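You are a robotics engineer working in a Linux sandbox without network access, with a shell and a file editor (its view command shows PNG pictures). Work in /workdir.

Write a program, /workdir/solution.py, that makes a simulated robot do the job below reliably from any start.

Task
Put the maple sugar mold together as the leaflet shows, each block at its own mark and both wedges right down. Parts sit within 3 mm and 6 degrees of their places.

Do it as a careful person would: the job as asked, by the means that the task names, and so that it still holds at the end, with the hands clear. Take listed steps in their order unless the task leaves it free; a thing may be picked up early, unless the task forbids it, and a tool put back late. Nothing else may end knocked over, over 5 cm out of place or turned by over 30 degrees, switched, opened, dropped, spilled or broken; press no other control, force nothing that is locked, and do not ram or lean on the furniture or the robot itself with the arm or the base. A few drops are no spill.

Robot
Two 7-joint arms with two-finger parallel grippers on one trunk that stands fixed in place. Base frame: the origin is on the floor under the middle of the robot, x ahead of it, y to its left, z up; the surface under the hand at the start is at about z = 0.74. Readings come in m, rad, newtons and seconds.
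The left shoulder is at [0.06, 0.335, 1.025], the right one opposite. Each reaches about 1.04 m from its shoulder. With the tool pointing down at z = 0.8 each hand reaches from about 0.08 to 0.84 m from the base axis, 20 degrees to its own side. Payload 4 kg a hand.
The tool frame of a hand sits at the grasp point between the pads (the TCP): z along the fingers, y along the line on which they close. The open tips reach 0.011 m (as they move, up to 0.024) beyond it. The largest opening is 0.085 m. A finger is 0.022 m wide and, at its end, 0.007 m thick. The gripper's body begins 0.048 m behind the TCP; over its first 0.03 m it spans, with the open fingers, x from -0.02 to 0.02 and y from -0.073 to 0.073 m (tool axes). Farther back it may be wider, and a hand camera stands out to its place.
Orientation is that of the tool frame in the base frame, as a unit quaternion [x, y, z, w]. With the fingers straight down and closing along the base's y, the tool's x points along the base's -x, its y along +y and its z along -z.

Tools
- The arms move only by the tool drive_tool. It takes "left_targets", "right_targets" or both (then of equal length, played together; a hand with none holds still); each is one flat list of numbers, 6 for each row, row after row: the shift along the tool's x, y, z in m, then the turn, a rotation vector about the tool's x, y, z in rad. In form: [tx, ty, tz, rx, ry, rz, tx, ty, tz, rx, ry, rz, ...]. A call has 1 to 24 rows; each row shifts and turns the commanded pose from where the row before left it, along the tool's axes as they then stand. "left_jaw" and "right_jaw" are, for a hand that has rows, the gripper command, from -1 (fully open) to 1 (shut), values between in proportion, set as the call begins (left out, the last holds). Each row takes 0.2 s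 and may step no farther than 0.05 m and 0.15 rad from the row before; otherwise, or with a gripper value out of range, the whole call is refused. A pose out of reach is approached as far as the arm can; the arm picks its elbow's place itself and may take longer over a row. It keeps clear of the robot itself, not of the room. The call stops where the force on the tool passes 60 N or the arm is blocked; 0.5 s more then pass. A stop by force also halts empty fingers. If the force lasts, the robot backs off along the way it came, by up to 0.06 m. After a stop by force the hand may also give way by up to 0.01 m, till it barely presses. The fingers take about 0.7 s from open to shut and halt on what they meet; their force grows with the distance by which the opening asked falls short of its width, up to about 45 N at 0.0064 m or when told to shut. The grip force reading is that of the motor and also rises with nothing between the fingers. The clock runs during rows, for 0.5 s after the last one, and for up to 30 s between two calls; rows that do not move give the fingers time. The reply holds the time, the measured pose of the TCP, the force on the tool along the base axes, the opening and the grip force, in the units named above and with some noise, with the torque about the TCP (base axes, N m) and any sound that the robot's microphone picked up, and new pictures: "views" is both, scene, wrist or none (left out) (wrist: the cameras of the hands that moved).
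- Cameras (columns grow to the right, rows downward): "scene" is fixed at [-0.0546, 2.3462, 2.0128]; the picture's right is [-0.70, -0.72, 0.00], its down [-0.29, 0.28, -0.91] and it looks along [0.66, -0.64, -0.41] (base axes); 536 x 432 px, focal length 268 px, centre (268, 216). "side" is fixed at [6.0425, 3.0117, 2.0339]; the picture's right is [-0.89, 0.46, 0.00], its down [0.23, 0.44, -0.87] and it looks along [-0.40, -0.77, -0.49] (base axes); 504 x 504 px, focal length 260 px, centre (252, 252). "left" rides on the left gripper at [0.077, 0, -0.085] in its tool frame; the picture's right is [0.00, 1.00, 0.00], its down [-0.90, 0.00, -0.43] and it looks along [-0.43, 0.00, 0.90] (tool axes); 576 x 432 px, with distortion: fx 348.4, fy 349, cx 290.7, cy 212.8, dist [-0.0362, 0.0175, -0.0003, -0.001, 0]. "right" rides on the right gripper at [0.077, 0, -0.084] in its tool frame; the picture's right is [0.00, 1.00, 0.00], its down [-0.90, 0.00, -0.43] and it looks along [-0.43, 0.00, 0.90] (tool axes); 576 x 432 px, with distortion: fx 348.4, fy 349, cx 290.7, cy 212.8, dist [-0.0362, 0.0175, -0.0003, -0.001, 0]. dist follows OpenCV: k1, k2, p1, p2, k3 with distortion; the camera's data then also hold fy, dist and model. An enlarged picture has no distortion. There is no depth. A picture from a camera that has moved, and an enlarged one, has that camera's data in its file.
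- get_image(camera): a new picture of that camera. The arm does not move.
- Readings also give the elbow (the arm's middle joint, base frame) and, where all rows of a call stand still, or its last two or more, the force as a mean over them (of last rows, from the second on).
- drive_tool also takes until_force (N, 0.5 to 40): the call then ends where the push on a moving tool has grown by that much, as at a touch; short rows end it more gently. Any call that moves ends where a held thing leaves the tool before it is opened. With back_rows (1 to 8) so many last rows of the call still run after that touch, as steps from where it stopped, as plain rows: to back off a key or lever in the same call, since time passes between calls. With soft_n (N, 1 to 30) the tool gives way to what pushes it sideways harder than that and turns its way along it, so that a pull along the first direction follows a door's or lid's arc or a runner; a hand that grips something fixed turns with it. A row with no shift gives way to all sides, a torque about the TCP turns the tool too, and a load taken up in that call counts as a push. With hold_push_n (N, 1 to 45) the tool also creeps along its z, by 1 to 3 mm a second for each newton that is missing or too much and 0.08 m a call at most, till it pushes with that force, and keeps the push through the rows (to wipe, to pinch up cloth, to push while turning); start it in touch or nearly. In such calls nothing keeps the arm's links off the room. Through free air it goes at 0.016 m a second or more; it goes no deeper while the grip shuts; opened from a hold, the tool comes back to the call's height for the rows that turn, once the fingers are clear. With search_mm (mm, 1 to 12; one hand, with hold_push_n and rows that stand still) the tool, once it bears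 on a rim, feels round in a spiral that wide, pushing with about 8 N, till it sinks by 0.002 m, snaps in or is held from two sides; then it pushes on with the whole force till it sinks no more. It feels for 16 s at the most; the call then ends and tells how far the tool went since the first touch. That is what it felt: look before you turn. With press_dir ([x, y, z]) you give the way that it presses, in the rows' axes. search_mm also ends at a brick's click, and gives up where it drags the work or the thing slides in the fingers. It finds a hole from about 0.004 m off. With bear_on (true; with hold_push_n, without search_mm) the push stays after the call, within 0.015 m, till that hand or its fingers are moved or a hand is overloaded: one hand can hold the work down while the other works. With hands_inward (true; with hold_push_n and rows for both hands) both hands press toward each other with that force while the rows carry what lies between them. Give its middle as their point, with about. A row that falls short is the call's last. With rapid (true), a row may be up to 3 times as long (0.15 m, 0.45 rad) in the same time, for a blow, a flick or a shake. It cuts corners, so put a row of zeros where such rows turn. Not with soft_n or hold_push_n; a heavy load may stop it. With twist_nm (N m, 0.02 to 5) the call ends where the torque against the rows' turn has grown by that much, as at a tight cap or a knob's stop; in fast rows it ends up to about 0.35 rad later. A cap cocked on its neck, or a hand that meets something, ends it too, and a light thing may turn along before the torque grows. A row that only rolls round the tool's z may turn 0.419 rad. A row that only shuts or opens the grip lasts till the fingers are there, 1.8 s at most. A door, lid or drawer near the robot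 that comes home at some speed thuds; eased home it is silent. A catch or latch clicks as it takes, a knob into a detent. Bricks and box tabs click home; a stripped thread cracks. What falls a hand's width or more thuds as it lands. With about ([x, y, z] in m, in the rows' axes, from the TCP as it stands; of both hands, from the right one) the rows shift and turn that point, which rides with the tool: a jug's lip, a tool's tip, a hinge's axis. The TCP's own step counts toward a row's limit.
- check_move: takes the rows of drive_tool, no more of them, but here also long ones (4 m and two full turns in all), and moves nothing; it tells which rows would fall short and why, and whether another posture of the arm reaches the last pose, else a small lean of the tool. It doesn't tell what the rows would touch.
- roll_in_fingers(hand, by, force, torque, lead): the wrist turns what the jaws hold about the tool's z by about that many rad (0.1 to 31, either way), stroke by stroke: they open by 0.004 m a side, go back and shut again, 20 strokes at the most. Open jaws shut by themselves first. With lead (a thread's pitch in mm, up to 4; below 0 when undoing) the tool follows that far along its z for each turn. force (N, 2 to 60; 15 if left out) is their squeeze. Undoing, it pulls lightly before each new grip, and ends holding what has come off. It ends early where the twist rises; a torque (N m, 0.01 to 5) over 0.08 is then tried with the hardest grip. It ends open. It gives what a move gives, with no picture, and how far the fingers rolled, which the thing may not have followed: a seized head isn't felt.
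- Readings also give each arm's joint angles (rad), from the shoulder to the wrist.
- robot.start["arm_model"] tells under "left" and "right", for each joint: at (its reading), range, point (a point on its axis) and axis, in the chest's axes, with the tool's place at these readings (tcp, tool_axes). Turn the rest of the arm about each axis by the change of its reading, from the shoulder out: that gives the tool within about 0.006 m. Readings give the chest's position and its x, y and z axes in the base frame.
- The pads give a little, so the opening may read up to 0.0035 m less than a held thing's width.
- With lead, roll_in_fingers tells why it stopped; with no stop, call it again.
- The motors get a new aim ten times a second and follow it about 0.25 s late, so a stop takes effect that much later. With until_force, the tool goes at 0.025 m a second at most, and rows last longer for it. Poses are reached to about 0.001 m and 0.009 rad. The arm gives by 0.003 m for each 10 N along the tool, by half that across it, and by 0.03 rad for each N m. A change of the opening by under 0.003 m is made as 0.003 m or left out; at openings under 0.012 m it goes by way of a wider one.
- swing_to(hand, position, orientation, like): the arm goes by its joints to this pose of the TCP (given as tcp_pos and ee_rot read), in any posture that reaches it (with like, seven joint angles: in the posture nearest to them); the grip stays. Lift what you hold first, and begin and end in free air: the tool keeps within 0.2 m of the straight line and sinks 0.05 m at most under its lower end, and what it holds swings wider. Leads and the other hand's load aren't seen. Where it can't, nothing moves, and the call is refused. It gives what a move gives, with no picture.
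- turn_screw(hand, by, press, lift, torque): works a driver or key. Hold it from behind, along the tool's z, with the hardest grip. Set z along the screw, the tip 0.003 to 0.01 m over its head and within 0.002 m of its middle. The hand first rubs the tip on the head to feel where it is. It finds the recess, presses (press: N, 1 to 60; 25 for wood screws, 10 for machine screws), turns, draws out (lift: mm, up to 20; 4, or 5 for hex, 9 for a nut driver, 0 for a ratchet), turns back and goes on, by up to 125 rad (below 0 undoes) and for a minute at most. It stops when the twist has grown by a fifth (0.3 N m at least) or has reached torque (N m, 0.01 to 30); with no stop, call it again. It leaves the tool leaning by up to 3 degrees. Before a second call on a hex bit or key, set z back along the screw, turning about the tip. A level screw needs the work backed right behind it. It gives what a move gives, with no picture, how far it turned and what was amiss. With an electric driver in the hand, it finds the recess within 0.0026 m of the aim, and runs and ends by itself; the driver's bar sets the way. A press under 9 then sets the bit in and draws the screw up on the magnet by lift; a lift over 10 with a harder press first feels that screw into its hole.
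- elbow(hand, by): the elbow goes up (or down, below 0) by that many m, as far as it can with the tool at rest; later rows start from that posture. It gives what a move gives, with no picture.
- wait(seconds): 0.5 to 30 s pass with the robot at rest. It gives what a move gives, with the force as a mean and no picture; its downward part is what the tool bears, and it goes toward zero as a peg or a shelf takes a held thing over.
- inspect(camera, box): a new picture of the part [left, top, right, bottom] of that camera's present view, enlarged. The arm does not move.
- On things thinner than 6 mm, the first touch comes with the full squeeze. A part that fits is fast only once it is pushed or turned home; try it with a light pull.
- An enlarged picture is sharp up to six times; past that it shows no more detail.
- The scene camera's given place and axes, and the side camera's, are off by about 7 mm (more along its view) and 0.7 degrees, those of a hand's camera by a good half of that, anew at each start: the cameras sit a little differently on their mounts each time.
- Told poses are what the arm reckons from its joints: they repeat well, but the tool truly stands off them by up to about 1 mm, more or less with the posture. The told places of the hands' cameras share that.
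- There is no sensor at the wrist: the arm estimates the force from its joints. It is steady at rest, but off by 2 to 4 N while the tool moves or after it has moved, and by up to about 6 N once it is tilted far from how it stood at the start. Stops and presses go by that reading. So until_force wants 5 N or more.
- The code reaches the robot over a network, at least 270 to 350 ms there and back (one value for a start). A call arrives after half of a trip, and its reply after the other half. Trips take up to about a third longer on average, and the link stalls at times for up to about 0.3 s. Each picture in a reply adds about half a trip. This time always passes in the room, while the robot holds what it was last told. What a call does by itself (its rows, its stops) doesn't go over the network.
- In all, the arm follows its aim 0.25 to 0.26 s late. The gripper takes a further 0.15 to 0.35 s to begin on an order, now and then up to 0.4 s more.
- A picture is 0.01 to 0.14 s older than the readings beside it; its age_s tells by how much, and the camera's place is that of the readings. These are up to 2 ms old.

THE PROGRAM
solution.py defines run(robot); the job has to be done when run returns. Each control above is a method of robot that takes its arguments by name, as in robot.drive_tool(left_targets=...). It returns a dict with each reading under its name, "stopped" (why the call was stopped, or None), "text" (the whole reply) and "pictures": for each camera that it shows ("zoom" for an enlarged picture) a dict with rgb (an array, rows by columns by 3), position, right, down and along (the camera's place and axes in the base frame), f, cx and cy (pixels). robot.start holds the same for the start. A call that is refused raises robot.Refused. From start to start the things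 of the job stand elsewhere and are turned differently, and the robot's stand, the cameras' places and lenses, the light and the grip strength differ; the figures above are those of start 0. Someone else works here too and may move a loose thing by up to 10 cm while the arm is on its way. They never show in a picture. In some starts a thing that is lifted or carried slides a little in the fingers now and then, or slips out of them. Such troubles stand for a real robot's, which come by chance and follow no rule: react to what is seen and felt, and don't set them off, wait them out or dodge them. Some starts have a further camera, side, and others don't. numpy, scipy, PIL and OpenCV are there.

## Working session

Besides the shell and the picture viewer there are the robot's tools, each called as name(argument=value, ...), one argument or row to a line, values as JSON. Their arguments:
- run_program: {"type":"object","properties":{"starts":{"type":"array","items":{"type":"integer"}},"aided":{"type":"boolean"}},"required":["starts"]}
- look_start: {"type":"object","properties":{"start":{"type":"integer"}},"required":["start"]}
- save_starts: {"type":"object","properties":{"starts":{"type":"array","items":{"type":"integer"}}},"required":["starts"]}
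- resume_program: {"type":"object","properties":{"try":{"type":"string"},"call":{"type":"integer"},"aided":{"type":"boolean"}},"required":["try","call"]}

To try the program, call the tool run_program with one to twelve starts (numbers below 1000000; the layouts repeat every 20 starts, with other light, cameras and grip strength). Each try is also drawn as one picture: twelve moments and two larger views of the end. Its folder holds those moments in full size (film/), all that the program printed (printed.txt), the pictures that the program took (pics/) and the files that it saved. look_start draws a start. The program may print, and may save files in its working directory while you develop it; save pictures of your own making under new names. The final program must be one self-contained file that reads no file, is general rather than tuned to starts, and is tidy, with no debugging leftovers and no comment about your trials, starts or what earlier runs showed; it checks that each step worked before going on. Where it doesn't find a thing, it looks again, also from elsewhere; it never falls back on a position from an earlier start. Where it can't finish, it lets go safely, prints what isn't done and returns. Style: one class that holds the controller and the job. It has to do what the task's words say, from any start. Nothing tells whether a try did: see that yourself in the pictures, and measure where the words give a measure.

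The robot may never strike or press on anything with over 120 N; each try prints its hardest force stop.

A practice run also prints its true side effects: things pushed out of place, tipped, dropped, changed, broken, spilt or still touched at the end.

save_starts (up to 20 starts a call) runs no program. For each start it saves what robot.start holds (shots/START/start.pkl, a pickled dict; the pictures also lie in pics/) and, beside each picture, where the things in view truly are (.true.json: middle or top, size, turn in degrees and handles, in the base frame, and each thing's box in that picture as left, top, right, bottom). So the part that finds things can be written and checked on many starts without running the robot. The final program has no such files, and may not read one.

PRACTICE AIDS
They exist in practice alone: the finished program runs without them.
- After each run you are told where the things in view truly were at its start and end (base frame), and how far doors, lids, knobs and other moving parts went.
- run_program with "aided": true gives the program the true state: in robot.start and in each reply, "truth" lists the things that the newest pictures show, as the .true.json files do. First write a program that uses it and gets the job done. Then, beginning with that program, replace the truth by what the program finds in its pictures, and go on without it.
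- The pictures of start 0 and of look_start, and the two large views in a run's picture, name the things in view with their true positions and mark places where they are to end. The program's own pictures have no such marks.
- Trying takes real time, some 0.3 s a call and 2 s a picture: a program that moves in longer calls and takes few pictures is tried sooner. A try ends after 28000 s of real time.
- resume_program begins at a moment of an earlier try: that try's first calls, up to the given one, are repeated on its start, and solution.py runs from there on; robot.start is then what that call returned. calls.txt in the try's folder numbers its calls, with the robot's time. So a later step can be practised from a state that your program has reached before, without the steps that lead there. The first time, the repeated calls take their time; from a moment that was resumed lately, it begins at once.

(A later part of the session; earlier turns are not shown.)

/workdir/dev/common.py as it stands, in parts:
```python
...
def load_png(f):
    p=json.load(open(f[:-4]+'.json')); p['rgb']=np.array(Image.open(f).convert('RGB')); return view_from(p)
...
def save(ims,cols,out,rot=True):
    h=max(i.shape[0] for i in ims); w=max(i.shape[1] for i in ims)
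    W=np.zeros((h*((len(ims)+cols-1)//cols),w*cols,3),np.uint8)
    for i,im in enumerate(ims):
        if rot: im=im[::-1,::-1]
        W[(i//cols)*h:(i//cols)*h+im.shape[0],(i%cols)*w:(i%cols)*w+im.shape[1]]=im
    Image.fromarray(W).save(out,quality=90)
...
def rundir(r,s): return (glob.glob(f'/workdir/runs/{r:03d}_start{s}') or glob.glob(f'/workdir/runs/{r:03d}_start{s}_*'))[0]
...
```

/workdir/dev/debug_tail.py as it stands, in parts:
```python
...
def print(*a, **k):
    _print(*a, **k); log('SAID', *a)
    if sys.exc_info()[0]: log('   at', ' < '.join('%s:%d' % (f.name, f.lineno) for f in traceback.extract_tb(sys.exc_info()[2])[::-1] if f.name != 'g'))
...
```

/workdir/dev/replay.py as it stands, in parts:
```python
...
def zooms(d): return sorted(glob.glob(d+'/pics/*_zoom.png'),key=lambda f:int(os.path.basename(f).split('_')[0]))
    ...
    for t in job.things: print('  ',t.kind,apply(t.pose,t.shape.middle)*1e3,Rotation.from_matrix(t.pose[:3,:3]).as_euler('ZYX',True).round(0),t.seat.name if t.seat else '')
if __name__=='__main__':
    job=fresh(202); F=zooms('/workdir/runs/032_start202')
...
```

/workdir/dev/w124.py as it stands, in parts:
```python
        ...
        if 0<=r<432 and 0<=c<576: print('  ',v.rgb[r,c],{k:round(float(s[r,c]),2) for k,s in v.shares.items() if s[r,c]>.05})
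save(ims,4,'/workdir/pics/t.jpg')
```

run_program(
  starts=[210,211,212,213,214,215,216,217,218,219],
)

```text
start 210: the program ran to its end; ended at 1007 s after 584 calls; force stops 0; side effects: none; picture: runs/037_start210/film.png
truly, at the start (base frame, m): mold base middle [0.669, -0.12, 0.771], turned 24.0 degrees; tree block middle [0.518, -0.456, 0.755], turned -59.0 degrees; heart block middle [0.605, -0.329, 0.76], turned -95.0 degrees; star block middle [0.599, -0.402, 0.76], turned -95.0 degrees; divider middle [0.707, -0.351, 0.783], turned -95.0 degrees; divider middle [0.702, -0.411, 0.783], turned -95.0 degrees; mold side middle [0.582, 0.319, 0.773], turned 89.0 degrees; yoke middle [0.677, 0.244, 0.773], turned -174.0 degrees; wedge middle [0.764, 0.247, 0.781], turned -87.0 degrees; mold side middle [0.627, 0.33, 0.773], turned 95.0 degrees; yoke middle [0.708, 0.102, 0.773], turned -97.0 degrees; wedge middle [0.768, 0.177, 0.781], turned -87.0 degrees; mold print board middle [0.657, -0.407, 0.752], turned -95.0 degrees; mold frame board middle [0.681, 0.208, 0.76], turned -87.0 degrees
truly, at the end (base frame, m): mold base middle [0.477, -0.017, 0.771], turned -11.0 degrees; tree block middle [0.421, -0.003, 0.767], turned -11.0 degrees; heart block middle [0.478, -0.015, 0.767], turned -11.0 degrees; star block middle [0.535, -0.026, 0.767], turned -11.0 degrees; divider middle [0.564, -0.031, 0.788], turned 169.0 degrees; divider middle [0.506, -0.02, 0.788], turned -10.0 degrees; divider middle [0.449, -0.008, 0.788], turned -11.0 degrees; mold side middle [0.485, 0.022, 0.78], turned 169.0 degrees; yoke middle [0.366, 0.003, 0.793], turned -11.0 degrees; wedge middle [0.58, -0.085, 0.804], turned -11.0 degrees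; mold side middle [0.471, -0.051, 0.78], turned -11.0 degrees; yoke middle [0.588, -0.04, 0.793], turned -11.0 degrees; wedge middle [0.358, -0.042, 0.804], turned 169.0 degrees; battery charger middle [0.56, 0.68, 0.89], turned 90.0 degrees; mold print board middle [0.657, -0.407, 0.752], turned -95.0 degrees; lamp battery middle [0.73, 0.62, 0.881], turned -86.0 degrees
Setback: the divider slipped out of the right hand.
The mold is put together.

start 211: the program ran to its end; ended at 964 s after 570 calls; force stops 0; side effects: none; picture: runs/037_start211/film.png
truly, at the start (base frame, m): mold base middle [0.667, 0.031, 0.771], turned 103.0 degrees; tree block middle [0.557, -0.329, 0.76], turned -90.0 degrees; heart block middle [0.557, -0.181, 0.76], turned -90.0 degrees; star block middle [0.529, -0.257, 0.76], turned -7.0 degrees; divider middle [0.66, -0.195, 0.783], turned -90.0 degrees; divider middle [0.66, -0.255, 0.783], turned -90.0 degrees; divider middle [0.66, -0.315, 0.783], turned -90.0 degrees; mold side middle [0.535, 0.35, 0.773], turned -90.0 degrees; yoke middle [0.719, 0.464, 0.768], turned -123.0 degrees; mold side middle [0.584, 0.379, 0.773], turned 90.0 degrees; yoke middle [0.689, 0.231, 0.768], turned -87.0 degrees; wedge middle [0.71, 0.315, 0.781], turned -90.0 degrees; mold frame board middle [0.625, 0.35, 0.76], turned -90.0 degrees; mold print board middle [0.615, -0.255, 0.752], turned -90.0 degrees
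truly, at the end (base frame, m): mold base middle [0.546, 0.038, 0.771], turned 100.0 degrees; tree block middle [0.554, -0.019, 0.767], turned 100.0 degrees; heart block middle [0.543, 0.037, 0.767], turned 101.0 degrees; star block middle [0.533, 0.095, 0.767], turned 100.0 degrees; divider middle [0.528, 0.123, 0.788], turned -80.0 degrees; divider middle [0.538, 0.066, 0.788], turned -80.0 degrees; divider middle [0.549, 0.008, 0.788], turned -80.0 degrees; mold side middle [0.58, 0.044, 0.78], turned 100.0 degrees; yoke middle [0.527, 0.149, 0.793], turned 100.0 degrees; wedge middle [0.613, -0.065, 0.804], turned 101.0 degrees; mold side middle [0.507, 0.031, 0.78], turned -80.0 degrees; yoke middle [0.568, -0.073, 0.793], turned 101.0 degrees; wedge middle [0.572, 0.157, 0.804], turned -81.0 degrees; mold frame board middle [0.625, 0.35, 0.76], turned -90.0 degrees; mold print board middle [0.615, -0.255, 0.752], turned -90.0 degrees; battery charger middle [0.51, 0.83, 0.89], turned 90.0 degrees
Setback: the mold is not where it was.
The mold is put together.

start 212: the program ran to its end; ended at 919 s after 562 calls; force stops 0; side effects: none; picture: runs/037_start212/film.png
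truly, at the start (base frame, m): mold base middle [0.62, -0.034, 0.771], turned -11.0 degrees; tree block middle [0.461, -0.334, 0.749], turned -117.0 degrees; heart block middle [0.589, -0.199, 0.76], turned -65.0 degrees; star block middle [0.559, -0.311, 0.76], turned -87.0 degrees; divider middle [0.658, -0.246, 0.783], turned -87.0 degrees; divider middle [0.662, -0.306, 0.783], turned -87.0 degrees; divider middle [0.665, -0.366, 0.783], turned -87.0 degrees; mold side middle [0.544, 0.298, 0.773], turned -89.0 degrees; yoke middle [0.718, 0.45, 0.762], turned -130.0 degrees; mold side middle [0.596, 0.299, 0.773], turned 91.0 degrees; yoke middle [0.703, 0.195, 0.768], turned -106.0 degrees; wedge middle [0.719, 0.265, 0.781], turned -89.0 degrees; mold frame board middle [0.634, 0.299, 0.76], turned -89.0 degrees; mold print board middle [0.617, -0.308, 0.752], turned -87.0 degrees
truly, at the end (base frame, m): mold base middle [0.526, 0.053, 0.771], turned -15.0 degrees; tree block middle [0.471, 0.072, 0.767], turned -15.0 degrees; heart block middle [0.527, 0.056, 0.767], turned -15.0 degrees; star block middle [0.583, 0.041, 0.767], turned -15.0 degrees; divider middle [0.611, 0.034, 0.788], turned -15.0 degrees; divider middle [0.555, 0.049, 0.788], turned -15.0 degrees; divider middle [0.499, 0.064, 0.788], turned -15.0 degrees; mold side middle [0.536, 0.092, 0.78], turned 165.0 degrees; yoke middle [0.417, 0.083, 0.793], turned -14.0 degrees; wedge middle [0.623, -0.022, 0.804], turned -14.0 degrees; mold side middle [0.518, 0.021, 0.78], turned -15.0 degrees; yoke middle [0.635, 0.023, 0.793], turned -14.0 degrees; wedge middle [0.405, 0.038, 0.804], turned -14.0 degrees; mold print board middle [0.617, -0.308, 0.752], turned -87.0 degrees; mold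 frame board middle [0.634, 0.299, 0.76], turned -89.0 degrees; battery charger middle [0.51, 0.78, 0.89], turned 90.0 degrees
The mold is put together.

start 213: the program ran to its end; ended at 959 s after 574 calls; force stops 0; side effects: none; picture: runs/037_start213/film.png
truly, at the start (base frame, m): mold base middle [0.539, -0.063, 0.771], turned 26.0 degrees; tree block middle [0.423, -0.433, 0.755], turned -126.0 degrees; heart block middle [0.501, -0.273, 0.76], turned -91.0 degrees; star block middle [0.5, -0.347, 0.76], turned -91.0 degrees; divider middle [0.604, -0.288, 0.783], turned -91.0 degrees; divider middle [0.603, -0.348, 0.783], turned -91.0 degrees; divider middle [0.602, -0.408, 0.783], turned -91.0 degrees; mold side middle [0.48, 0.251, 0.773], turned -91.0 degrees; yoke middle [0.635, 0.375, 0.768], turned -131.0 degrees; wedge middle [0.656, 0.282, 0.781], turned -91.0 degrees; mold side middle [0.532, 0.25, 0.773], turned 89.0 degrees; yoke middle [0.628, 0.142, 0.773], turned 61.0 degrees; wedge middle [0.654, 0.212, 0.781], turned -91.0 degrees; mold frame board middle [0.57, 0.249, 0.76], turned -91.0 degrees; mold print board middle [0.558, -0.347, 0.752], turned -91.0 degrees; sugar mold leaflet middle [0.844, 0.02, 0.873], turned -85.0 degrees
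truly, at the end (base frame, m): mold base middle [0.483, -0.058, 0.771], turned 26.0 degrees; tree block middle [0.429, -0.08, 0.767], turned 26.0 degrees; heart block middle [0.481, -0.055, 0.767], turned 25.0 degrees; star block middle [0.534, -0.03, 0.767], turned 26.0 degrees; divider middle [0.456, -0.068, 0.788], turned 26.0 degrees; divider middle [0.56, -0.017, 0.788], turned -154.0 degrees; divider middle [0.508, -0.043, 0.788], turned -154.0 degrees; mold side middle [0.498, -0.089, 0.78], turned 26.0 degrees; yoke middle [0.585, -0.01, 0.793], turned 26.0 degrees; wedge middle [0.605, -0.052, 0.804], turned -155.0 degrees; mold side middle [0.465, -0.023, 0.78], turned -154.0 degrees; yoke middle [0.382, -0.109, 0.793], turned 25.0 degrees; wedge middle [0.402, -0.151, 0.804], turned -154.0 degrees; mold print board middle [0.558, -0.347, 0.752], turned -91.0 degrees; battery charger middle [0.46, 0.73, 0.89], turned 90.0 degrees; lamp battery middle [0.63, 0.67, 0.881], turned -86.0 degrees
Setback: the star slipped out of the right hand.
The mold is put together.

start 214: the program ran to its end; ended at 1240 s after 699 calls; force stops 0; side effects: none; picture: runs/037_start214/film.png
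truly, at the start (base frame, m): mold base middle [0.667, -0.025, 0.771], turned 145.0 degrees; tree block middle [0.607, -0.381, 0.76], turned -90.0 degrees; heart block middle [0.611, -0.21, 0.76], turned 94.0 degrees; star block middle [0.55, -0.297, 0.757], turned -3.0 degrees; divider middle [0.709, -0.247, 0.783], turned -90.0 degrees; divider middle [0.71, -0.307, 0.783], turned -90.0 degrees; divider middle [0.71, -0.367, 0.783], turned -90.0 degrees; mold side middle [0.594, 0.344, 0.773], turned -97.0 degrees; yoke middle [0.749, 0.417, 0.773], turned 101.0 degrees; wedge middle [0.772, 0.359, 0.781], turned -97.0 degrees; mold side middle [0.646, 0.338, 0.773], turned 83.0 degrees; yoke middle [0.697, 0.259, 0.773], turned -7.0 degrees; wedge middle [0.764, 0.289, 0.781], turned -97.0 degrees; mold print board middle [0.665, -0.307, 0.752], turned -90.0 degrees; mold frame board middle [0.683, 0.334, 0.76], turned -97.0 degrees
truly, at the end (base frame, m): mold base middle [0.517, 0.064, 0.771], turned 150.0 degrees; tree block middle [0.566, 0.032, 0.767], turned 150.0 degrees; heart block middle [0.516, 0.061, 0.767], turned 150.0 degrees; star block middle [0.465, 0.09, 0.767], turned 150.0 degrees; divider middle [0.541, 0.047, 0.788], turned -30.0 degrees; divider middle [0.44, 0.105, 0.788], turned -30.0 degrees; divider middle [0.49, 0.076, 0.788], turned -30.0 degrees; mold side middle [0.534, 0.094, 0.78], turned 150.0 degrees; yoke middle [0.419, 0.121, 0.793], turned 150.0 degrees; wedge middle [0.442, 0.162, 0.804], turned -30.0 degrees; mold side middle [0.497, 0.029, 0.78], turned -30.0 degrees; yoke middle [0.615, 0.008, 0.793], turned 150.0 degrees; wedge middle [0.639, 0.048, 0.804], turned 150.0 degrees; mold print board middle [0.665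, -0.307, 0.752], turned -90.0 degrees; battery charger middle [0.56, 0.78, 0.89], turned 90.0 degrees; mold frame board middle [0.683, 0.334, 0.76], turned -97.0 degrees
Setback: the tree-end wedge does not go in.
Setback: the wedge had to be put down for a new hold.
The mold is put together.

start 215: the program ran to its end; ended at 928 s after 555 calls; force stops 0; side effects: none; picture: runs/037_start215/film.png
truly, at the start (base frame, m): mold base middle [0.534, -0.014, 0.771], turned 13.0 degrees; tree block middle [0.494, -0.387, 0.76], turned -82.0 degrees; heart block middle [0.46, -0.22, 0.76], turned -129.0 degrees; star block middle [0.483, -0.314, 0.76], turned -82.0 degrees; divider middle [0.577, -0.24, 0.783], turned -82.0 degrees; divider middle [0.585, -0.3, 0.783], turned -82.0 degrees; divider middle [0.594, -0.359, 0.783], turned -82.0 degrees; mold side middle [0.483, 0.3, 0.773], turned -90.0 degrees; yoke middle [0.628, 0.425, 0.768], turned -13.0 degrees; wedge middle [0.658, 0.336, 0.781], turned -90.0 degrees; mold side middle [0.535, 0.3, 0.773], turned 90.0 degrees; yoke middle [0.589, 0.179, 0.768], turned 166.0 degrees; wedge middle [0.658, 0.266, 0.781], turned -90.0 degrees; mold frame board middle [0.573, 0.301, 0.76], turned -90.0 degrees; mold print board middle [0.541, -0.306, 0.752], turned -82.0 degrees; sugar mold leaflet middle [0.814, 0.09, 0.873], turned -88.0 degrees
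truly, at the end (base frame, m): mold base middle [0.502, 0.0, 0.771], turned 9.0 degrees; tree block middle [0.444, -0.006, 0.767], turned 9.0 degrees; heart block middle [0.502, 0.003, 0.767], turned 9.0 degrees; star block middle [0.559, 0.013, 0.767], turned 9.0 degrees; divider middle [0.53, 0.009, 0.788], turned 9.0 degrees; divider middle [0.473, -0.001, 0.788], turned 9.0 degrees; divider middle [0.588, 0.018, 0.788], turned -171.0 degrees; mold side middle [0.495, 0.04, 0.78], turned -171.0 degrees; yoke middle [0.39, -0.018, 0.793], turned 9.0 degrees; wedge middle [0.397, -0.064, 0.804], turned -171.0 degrees; mold side middle [0.507, -0.033, 0.78], turned 9.0 degrees; yoke middle [0.614, 0.017, 0.793], turned 9.0 degrees; wedge middle [0.621, -0.028, 0.804], turned 9.0 degrees; mold print board middle [0.541, -0.306, 0.752], turned -82.0 degrees; mold frame board middle [0.572, 0.3, 0.76], turned -90.0 degrees; battery charger middle [0.46, 0.78, 0.89], turned 90.0 degrees
Setback: the divider after the star does not sit right.
The mold is put together.

start 216: the program ran to its end; ended at 854 s after 520 calls; force stops 0; side effects: none; picture: runs/037_start216/film.png
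truly, at the start (base frame, m): mold base middle [0.519, -0.013, 0.771], turned -97.0 degrees; tree block middle [0.477, -0.397, 0.76], turned 5.0 degrees; heart block middle [0.469, -0.203, 0.76], turned 88.0 degrees; star block middle [0.453, -0.295, 0.758], turned -153.0 degrees; divider middle [0.61, -0.245, 0.783], turned -90.0 degrees; divider middle [0.61, -0.305, 0.783], turned -90.0 degrees; divider middle [0.61, -0.365, 0.783], turned -90.0 degrees; mold side middle [0.485, 0.3, 0.773], turned -90.0 degrees; yoke middle [0.676, 0.439, 0.768], turned 14.0 degrees; wedge middle [0.66, 0.335, 0.781], turned -90.0 degrees; mold side middle [0.537, 0.3, 0.773], turned 90.0 degrees; yoke middle [0.665, 0.172, 0.768], turned 173.0 degrees; wedge middle [0.66, 0.265, 0.781], turned -90.0 degrees; mold print board middle [0.565, -0.305, 0.752], turned -90.0 degrees; mold frame board middle [0.575, 0.3, 0.76], turned -90.0 degrees; sugar mold leaflet middle [0.849, -0.116, 0.873], turned -77.0 degrees
truly, at the end (base frame, m): mold base middle [0.52, -0.01, 0.771], turned -96.0 degrees; tree block middle [0.53, 0.048, 0.767], turned -96.0 degrees; heart block middle [0.524, -0.01, 0.767], turned -97.0 degrees; star block middle [0.517, -0.067, 0.767], turned -96.0 degrees; divider middle [0.527, 0.02, 0.788], turned -97.0 degrees; divider middle [0.514, -0.095, 0.788], turned -97.0 degrees; divider middle [0.521, -0.038, 0.788], turned -97.0 degrees; mold side middle [0.487, -0.005, 0.78], turned -96.0 degrees; yoke middle [0.507, -0.121, 0.793], turned -97.0 degrees; wedge middle [0.486, 0.109, 0.804], turned -97.0 degrees; mold side middle [0.56, -0.014, 0.78], turned 83.0 degrees; yoke middle [0.532, 0.104, 0.793], turned -97.0 degrees; wedge middle [0.461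, -0.116, 0.804], turned -97.0 degrees; mold print board middle [0.565, -0.305, 0.752], turned -90.0 degrees; mold frame board middle [0.575, 0.3, 0.76], turned -90.0 degrees; battery charger middle [0.46, 0.78, 0.89], turned 90.0 degrees
The mold is put together.

start 217: the program ran to its end; ended at 1023 s after 605 calls; force stops 0; side effects: none; picture: runs/037_start217/film.png
truly, at the start (base frame, m): mold base middle [0.598, -0.075, 0.771], turned 81.0 degrees; tree block middle [0.507, -0.429, 0.76], turned -90.0 degrees; heart block middle [0.507, -0.281, 0.76], turned -90.0 degrees; star block middle [0.507, -0.355, 0.76], turned -90.0 degrees; divider middle [0.61, -0.295, 0.783], turned -90.0 degrees; divider middle [0.61, -0.355, 0.783], turned -90.0 degrees; divider middle [0.61, -0.415, 0.783], turned -90.0 degrees; mold side middle [0.493, 0.338, 0.773], turned 91.0 degrees; yoke middle [0.672, 0.371, 0.768], turned 104.0 degrees; wedge middle [0.66, 0.285, 0.781], turned -90.0 degrees; mold side middle [0.558, 0.404, 0.773], turned 89.0 degrees; yoke middle [0.649, 0.157, 0.768], turned 104.0 degrees; wedge middle [0.66, 0.215, 0.781], turned -90.0 degrees; mold frame board middle [0.575, 0.25, 0.76], turned -90.0 degrees; mold print board middle [0.565, -0.355, 0.752], turned -90.0 degrees
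truly, at the end (base frame, m): mold base middle [0.44, -0.071, 0.771], turned 91.0 degrees; tree block middle [0.438, -0.129, 0.767], turned 91.0 degrees; heart block middle [0.438, -0.071, 0.767], turned 91.0 degrees; star block middle [0.437, -0.013, 0.767], turned 91.0 degrees; divider middle [0.438, -0.1, 0.788], turned -89.0 degrees; divider middle [0.437, -0.042, 0.788], turned -89.0 degrees; divider middle [0.437, 0.016, 0.788], turned -89.0 degrees; mold side middle [0.475, -0.071, 0.78], turned 91.0 degrees; yoke middle [0.443, -0.184, 0.793], turned 91.0 degrees; wedge middle [0.486, 0.042, 0.804], turned -89.0 degrees; mold side middle [0.401, -0.072, 0.78], turned -89.0 degrees; yoke middle [0.44, 0.042, 0.793], turned 90.0 degrees; wedge middle [0.489, -0.184, 0.804], turned 91.0 degrees; mold print board middle [0.565, -0.355, 0.752], turned -90.0 degrees; battery charger middle [0.46, 0.73, 0.89], turned 90.0 degrees; lamp battery middle [0.63, 0.67, 0.881], turned -86.0 degrees
Setback: the divider slipped out of the right hand.
Setback: the star-end yoke is out of its seat.
The mold is put together.

start 218: the program ran to its end; ended at 3641 s after 1815 calls; force stops 0; side effects: none; picture: runs/037_start218/film.png
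truly, at the start (base frame, m): mold base middle [0.519, -0.066, 0.771], turned 93.0 degrees; tree block middle [0.463, -0.436, 0.76], turned -28.0 degrees; heart block middle [0.489, -0.263, 0.76], turned 118.0 degrees; star block middle [0.495, -0.357, 0.76], turned -93.0 degrees; divider middle [0.6, -0.302, 0.783], turned -93.0 degrees; divider middle [0.598, -0.362, 0.783], turned -93.0 degrees; divider middle [0.595, -0.421, 0.783], turned -93.0 degrees; mold side middle [0.485, 0.25, 0.773], turned -90.0 degrees; yoke middle [0.597, 0.322, 0.773], turned 0.0 degrees; wedge middle [0.66, 0.285, 0.781], turned -90.0 degrees; mold side middle [0.537, 0.25, 0.773], turned 90.0 degrees; yoke middle [0.643, 0.094, 0.768], turned -3.0 degrees; wedge middle [0.66, 0.215, 0.781], turned -90.0 degrees; mold print board middle [0.553, -0.36, 0.752], turned -93.0 degrees; mold frame board middle [0.575, 0.25, 0.76], turned -90.0 degrees; sugar mold leaflet middle [0.837, -0.108, 0.873], turned -94.0 degrees
truly, at the end (base frame, m): mold base middle [0.4, -0.022, 0.771], turned 87.0 degrees; tree block middle [0.394, -0.08, 0.767], turned 87.0 degrees; heart block middle [0.397, -0.022, 0.767], turned 87.0 degrees; star block middle [0.4, 0.036, 0.767], turned 87.0 degrees; divider middle [0.395, -0.051, 0.788], turned -93.0 degrees; divider middle [0.399, 0.007, 0.788], turned -93.0 degrees; divider middle [0.402, 0.065, 0.788], turned -93.0 degrees; mold side middle [0.434, -0.024, 0.78], turned 87.0 degrees; yoke middle [0.395, -0.135, 0.793], turned 87.0 degrees; wedge middle [0.581, 0.064, 0.769], turned 157.0 degrees; mold side middle [0.36, -0.02, 0.78], turned -93.0 degrees; yoke middle [0.4, 0.101, 0.799], turned 107.0 degrees; wedge middle [0.441, -0.137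, 0.804], turned -93.0 degrees; mold print board middle [0.553, -0.359, 0.752], turned -93.0 degrees; battery charger middle [0.46, 0.73, 0.89], turned 90.0 degrees; mold frame board middle [0.576, 0.257, 0.76], turned -92.0 degrees
Setback: the star-end yoke does not go in.
Setback: the star-end yoke is out of its seat.
Setback: the base is not to be seen.
Setback: the wedge had to be put down for a new hold.
Setback: no part for the star block is to be seen.
Setback: no part for the star block is to be seen.
Setback: no part for the star block is to be seen.
Setback: no part for the star block is to be seen.
Setback: the star is not where it was.
Setback: the star is not where it was.
Setback: the star is not where it was.
Setback: no part for the star block is to be seen.
Setback: no part for the star block is to be seen.
Not done: star block, plain-edge side, divider after the heart, divider after the star, tree-end yoke, star-end yoke, star-end wedge.

start 219: the program ran to its end; ended at 874 s after 539 calls; force stops 0; side effects: none; picture: runs/037_start219/film.png
truly, at the start (base frame, m): mold base middle [0.597, -0.128, 0.771], turned 21.0 degrees; tree block middle [0.482, -0.457, 0.749], turned 179.0 degrees; heart block middle [0.557, -0.331, 0.76], turned -90.0 degrees; star block middle [0.589, -0.399, 0.76], turned -179.0 degrees; divider middle [0.66, -0.345, 0.783], turned -90.0 degrees; divider middle [0.66, -0.405, 0.783], turned -90.0 degrees; divider middle [0.66, -0.465, 0.783], turned -90.0 degrees; mold side middle [0.544, 0.209, 0.773], turned -92.0 degrees; yoke middle [0.729, 0.343, 0.768], turned 103.0 degrees; wedge middle [0.72, 0.237, 0.781], turned -92.0 degrees; mold side middle [0.596, 0.207, 0.773],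 turned 88.0 degrees; yoke middle [0.669, 0.072, 0.768], turned 176.0 degrees; wedge middle [0.718, 0.167, 0.781], turned -92.0 degrees; mold frame board middle [0.634, 0.205, 0.76], turned -92.0 degrees; mold print board middle [0.615, -0.405, 0.752], turned -90.0 degrees
truly, at the end (base frame, m): mold base middle [0.451, -0.04, 0.771], turned -15.0 degrees; tree block middle [0.396, -0.022, 0.767], turned -15.0 degrees; heart block middle [0.452, -0.037, 0.767], turned -14.0 degrees; star block middle [0.508, -0.052, 0.767], turned -15.0 degrees; divider middle [0.425, -0.029, 0.788], turned -15.0 degrees; divider middle [0.481, -0.044, 0.788], turned -15.0 degrees; divider middle [0.537, -0.059, 0.788], turned -15.0 degrees; mold side middle [0.443, -0.073, 0.78], turned -15.0 degrees; yoke middle [0.561, -0.07, 0.793], turned -14.0 degrees; wedge middle [0.33, -0.056, 0.804], turned -14.0 degrees; mold side middle [0.462, -0.001, 0.78], turned 165.0 degrees; yoke middle [0.343, -0.011, 0.793], turned -14.0 degrees; wedge middle [0.549, -0.115, 0.804], turned -14.0 degrees; battery charger middle [0.51, 0.68, 0.89], turned 90.0 degrees; mold print board middle [0.615, -0.405, 0.752], turned -90.0 degrees; lamp battery middle [0.68, 0.62, 0.881], turned -86.0 degrees
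The mold is put together.
```

```bash
cd /workdir && cat > dev/sheet.py <<'EOF'
exec(open('/workdir/dev/replay.py').read().split("if __name__")[0])
d=rundir(int(sys.argv[1]),int(sys.argv[2])); F=zooms(d); cols=int(sys.argv[3]); ns=[n for a in sys.argv[4:] for n in (range(int(a.split('-')[0]),int(a.split('-')[1])+1) if '-' in a else [int(a)])]
k=min(1800/cols/576,1.5); ims=[]
for n in ns:
    im=cv2.resize(load_png(F[n-1]).rgb,None,fx=k,fy=k,interpolation=cv2.INTER_AREA)[::-1,::-1].copy(); cv2.putText(im,str(n),(3,16),0,.55,(255,255,0),2); ims.append(im)
save(ims,cols,'/workdir/pics/t.jpg',rot=False); print(len(F))
EOF
python dev/sheet.py 37 218 8 82-137; grep -n inspect runs/037_start218/calls.txt | awk '{printf "%d:%s@%d ", NR,substr($1,index($1,":")+1),$2}' | cut -d' ' -f80-150
```

```text
385
80:388@646 81:393@658 82:397@663 83:403@672 84:407@677 85:414@686 86:419@693 87:422@696 88:427@709 89:432@721 90:435@724 91:440@736 92:444@740 93:450@753 94:458@769 95:463@781 96:467@786 97:474@799 98:477@802 99:482@815 100:487@827 101:491@833 102:497@839 103:501@843 104:508@853 105:513@859 106:516@863 107:521@875 108:526@886 109:533@894 110:539@906 111:545@914 112:548@917 113:554@927 114:559@932 115:563@937 116:568@948 117:575@962 118:580@974 119:584@979 120:590@1006 121:594@1011 122:598@1016 123:602@1021 124:606@1026 125:612@1034 126:616@1039 127:620@1044 128:624@1049 129:628@1054 130:634@1081 131:638@1085 132:642@1090 133:647@1102 134:652@1110 135:656@1116 136:662@1124 137:666@1128 138:670@1134 139:675@1145 140:680@1154 141:684@1159 142:690@1185 143:694@1190 144:698@1196 145:702@1201 146:706@1205 147:712@1213 148:716@1218 149:720@1223 150:724@1228
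```

View /workdir/pics/t.jpg

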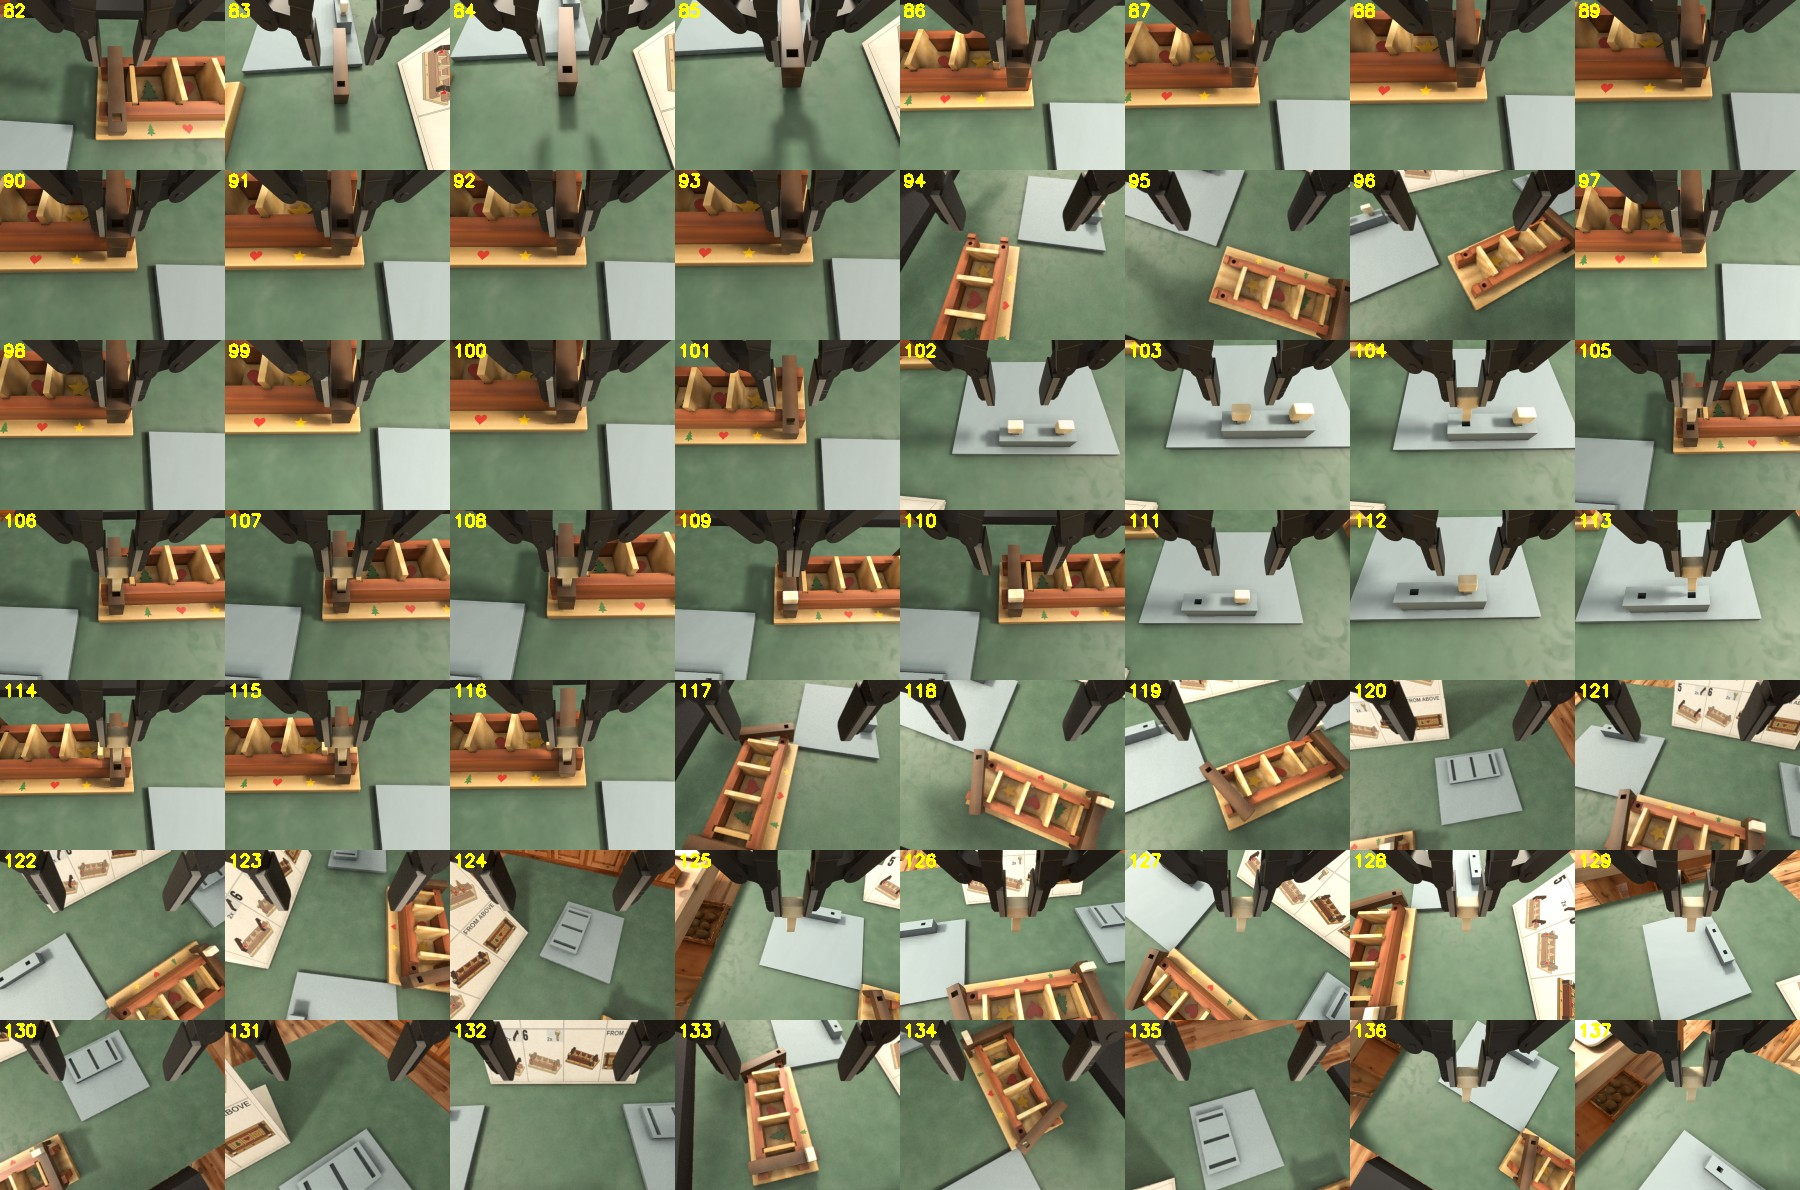

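```bash
cd /workdir && sed -n 554,577p runs/037_start218/calls.txt | awk '{printf "%s:%s:%s ", $1,$2,substr($4,1,5)} END{print ""}'; cat > /tmp/a.py <<'EOF'
exec(open('/workdir/dev/replay.py').read().split("if __name__")[0])
F=zooms(rundir(37,218)); ims=[]
for n in (101,114,115,116,107,108):
    v=load_png(F[n-1]); print(n,v.told[:3,3]*1e3,v.told[:3,2]); ims.append(cv2.resize(v.rgb[110:390,150:420],None,fx=2.2,fy=2.2,interpolation=cv2.INTER_CUBIC))
for n in (117,118,119): print(n,load_png(F[n-1]).told[:3,3]*1e3)
save(ims,3,'/workdir/pics/t.jpg')
EOF
python /tmp/a.py
```

```text
554:927.5:inspe 555:928.0:check 556:928.3:check 557:931.1:drive 558:932.5:wait 559:932.7:inspe 560:934.4:drive 561:935.3:drive 562:936.6:wait 563:937.0:inspe 564:938.3:drive 565:944.0:drive 566:946.8:drive 567:948.0:wait 568:948.4:inspe 569:949.3:check 570:953.5:drive 571:953.8:check 572:959.4:drive 573:960.8:drive 574:962.1:wait 575:962.4:inspe 576:962.9:check 577:968.5:drive 
101 [505.3  51.3 982.2] [-0.28  0.   -0.96]
114 [534.3  54.8 986.6] [-0.44 -0.03 -0.9 ]
115 [532.6  56.9 973.5] [-0.44 -0.04 -0.9 ]
116 [533.5  57.5 968.3] [-0.42 -0.05 -0.91]
107 [ 535.3 -170.1  961.6] [-0.43 -0.02 -0.9 ]
108 [ 536.5 -170.5  949.3] [-0.43 -0.03 -0.9 ]
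117 [ 484.7 -100.8 1044.7]
118 [ 416.    32.  1080.4]
119 [ 320.3  114.1 1045.6]
```

View /workdir/pics/t.jpg

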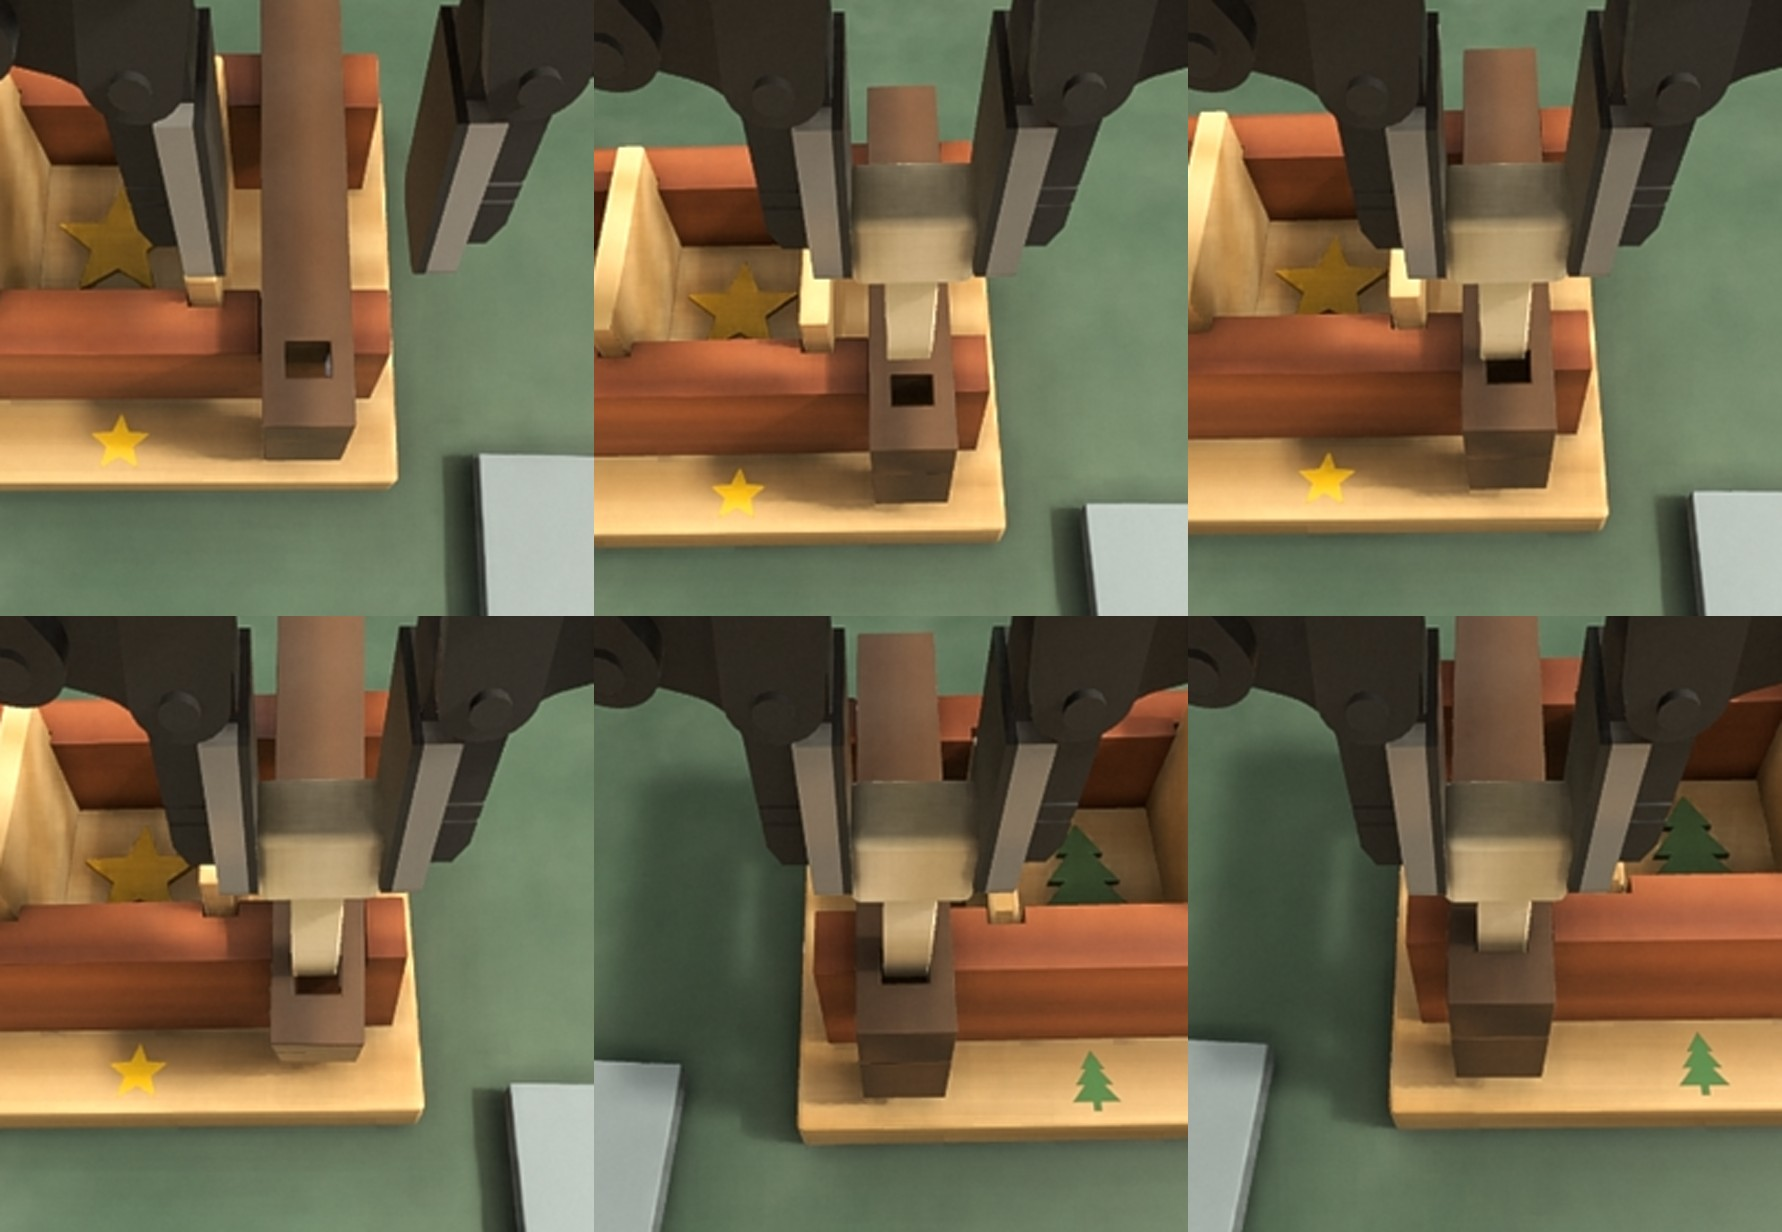

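save_starts(
  starts=[214,217,218],
)

```text
shots/214: start.pkl, pics/000_scene.true.json, pics/000_right.true.json, pics/000_left.true.json, pics/000_side.true.json
shots/217: start.pkl, pics/000_scene.true.json, pics/000_right.true.json, pics/000_left.true.json, pics/000_side.true.json
shots/218: start.pkl, pics/000_scene.true.json, pics/000_right.true.json, pics/000_left.true.json, pics/000_side.true.json
```

```bash
cd /workdir && python dev/sheet.py 37 214 8 97-136; cp pics/t.jpg pics/t214.jpg; python dev/sheet.py 37 217 8 91-122; python - <<'EOF'
from PIL import Image
a,b=Image.open('/workdir/pics/t214.jpg'),Image.open('/workdir/pics/t.jpg')
W=Image.new('RGB',(a.width,a.height+b.height+10)); W.paste(a,(0,0)); W.paste(b,(0,a.height+10)); W.save('/workdir/pics/t.jpg',quality=88)
EOF
```

```text
142
122
```

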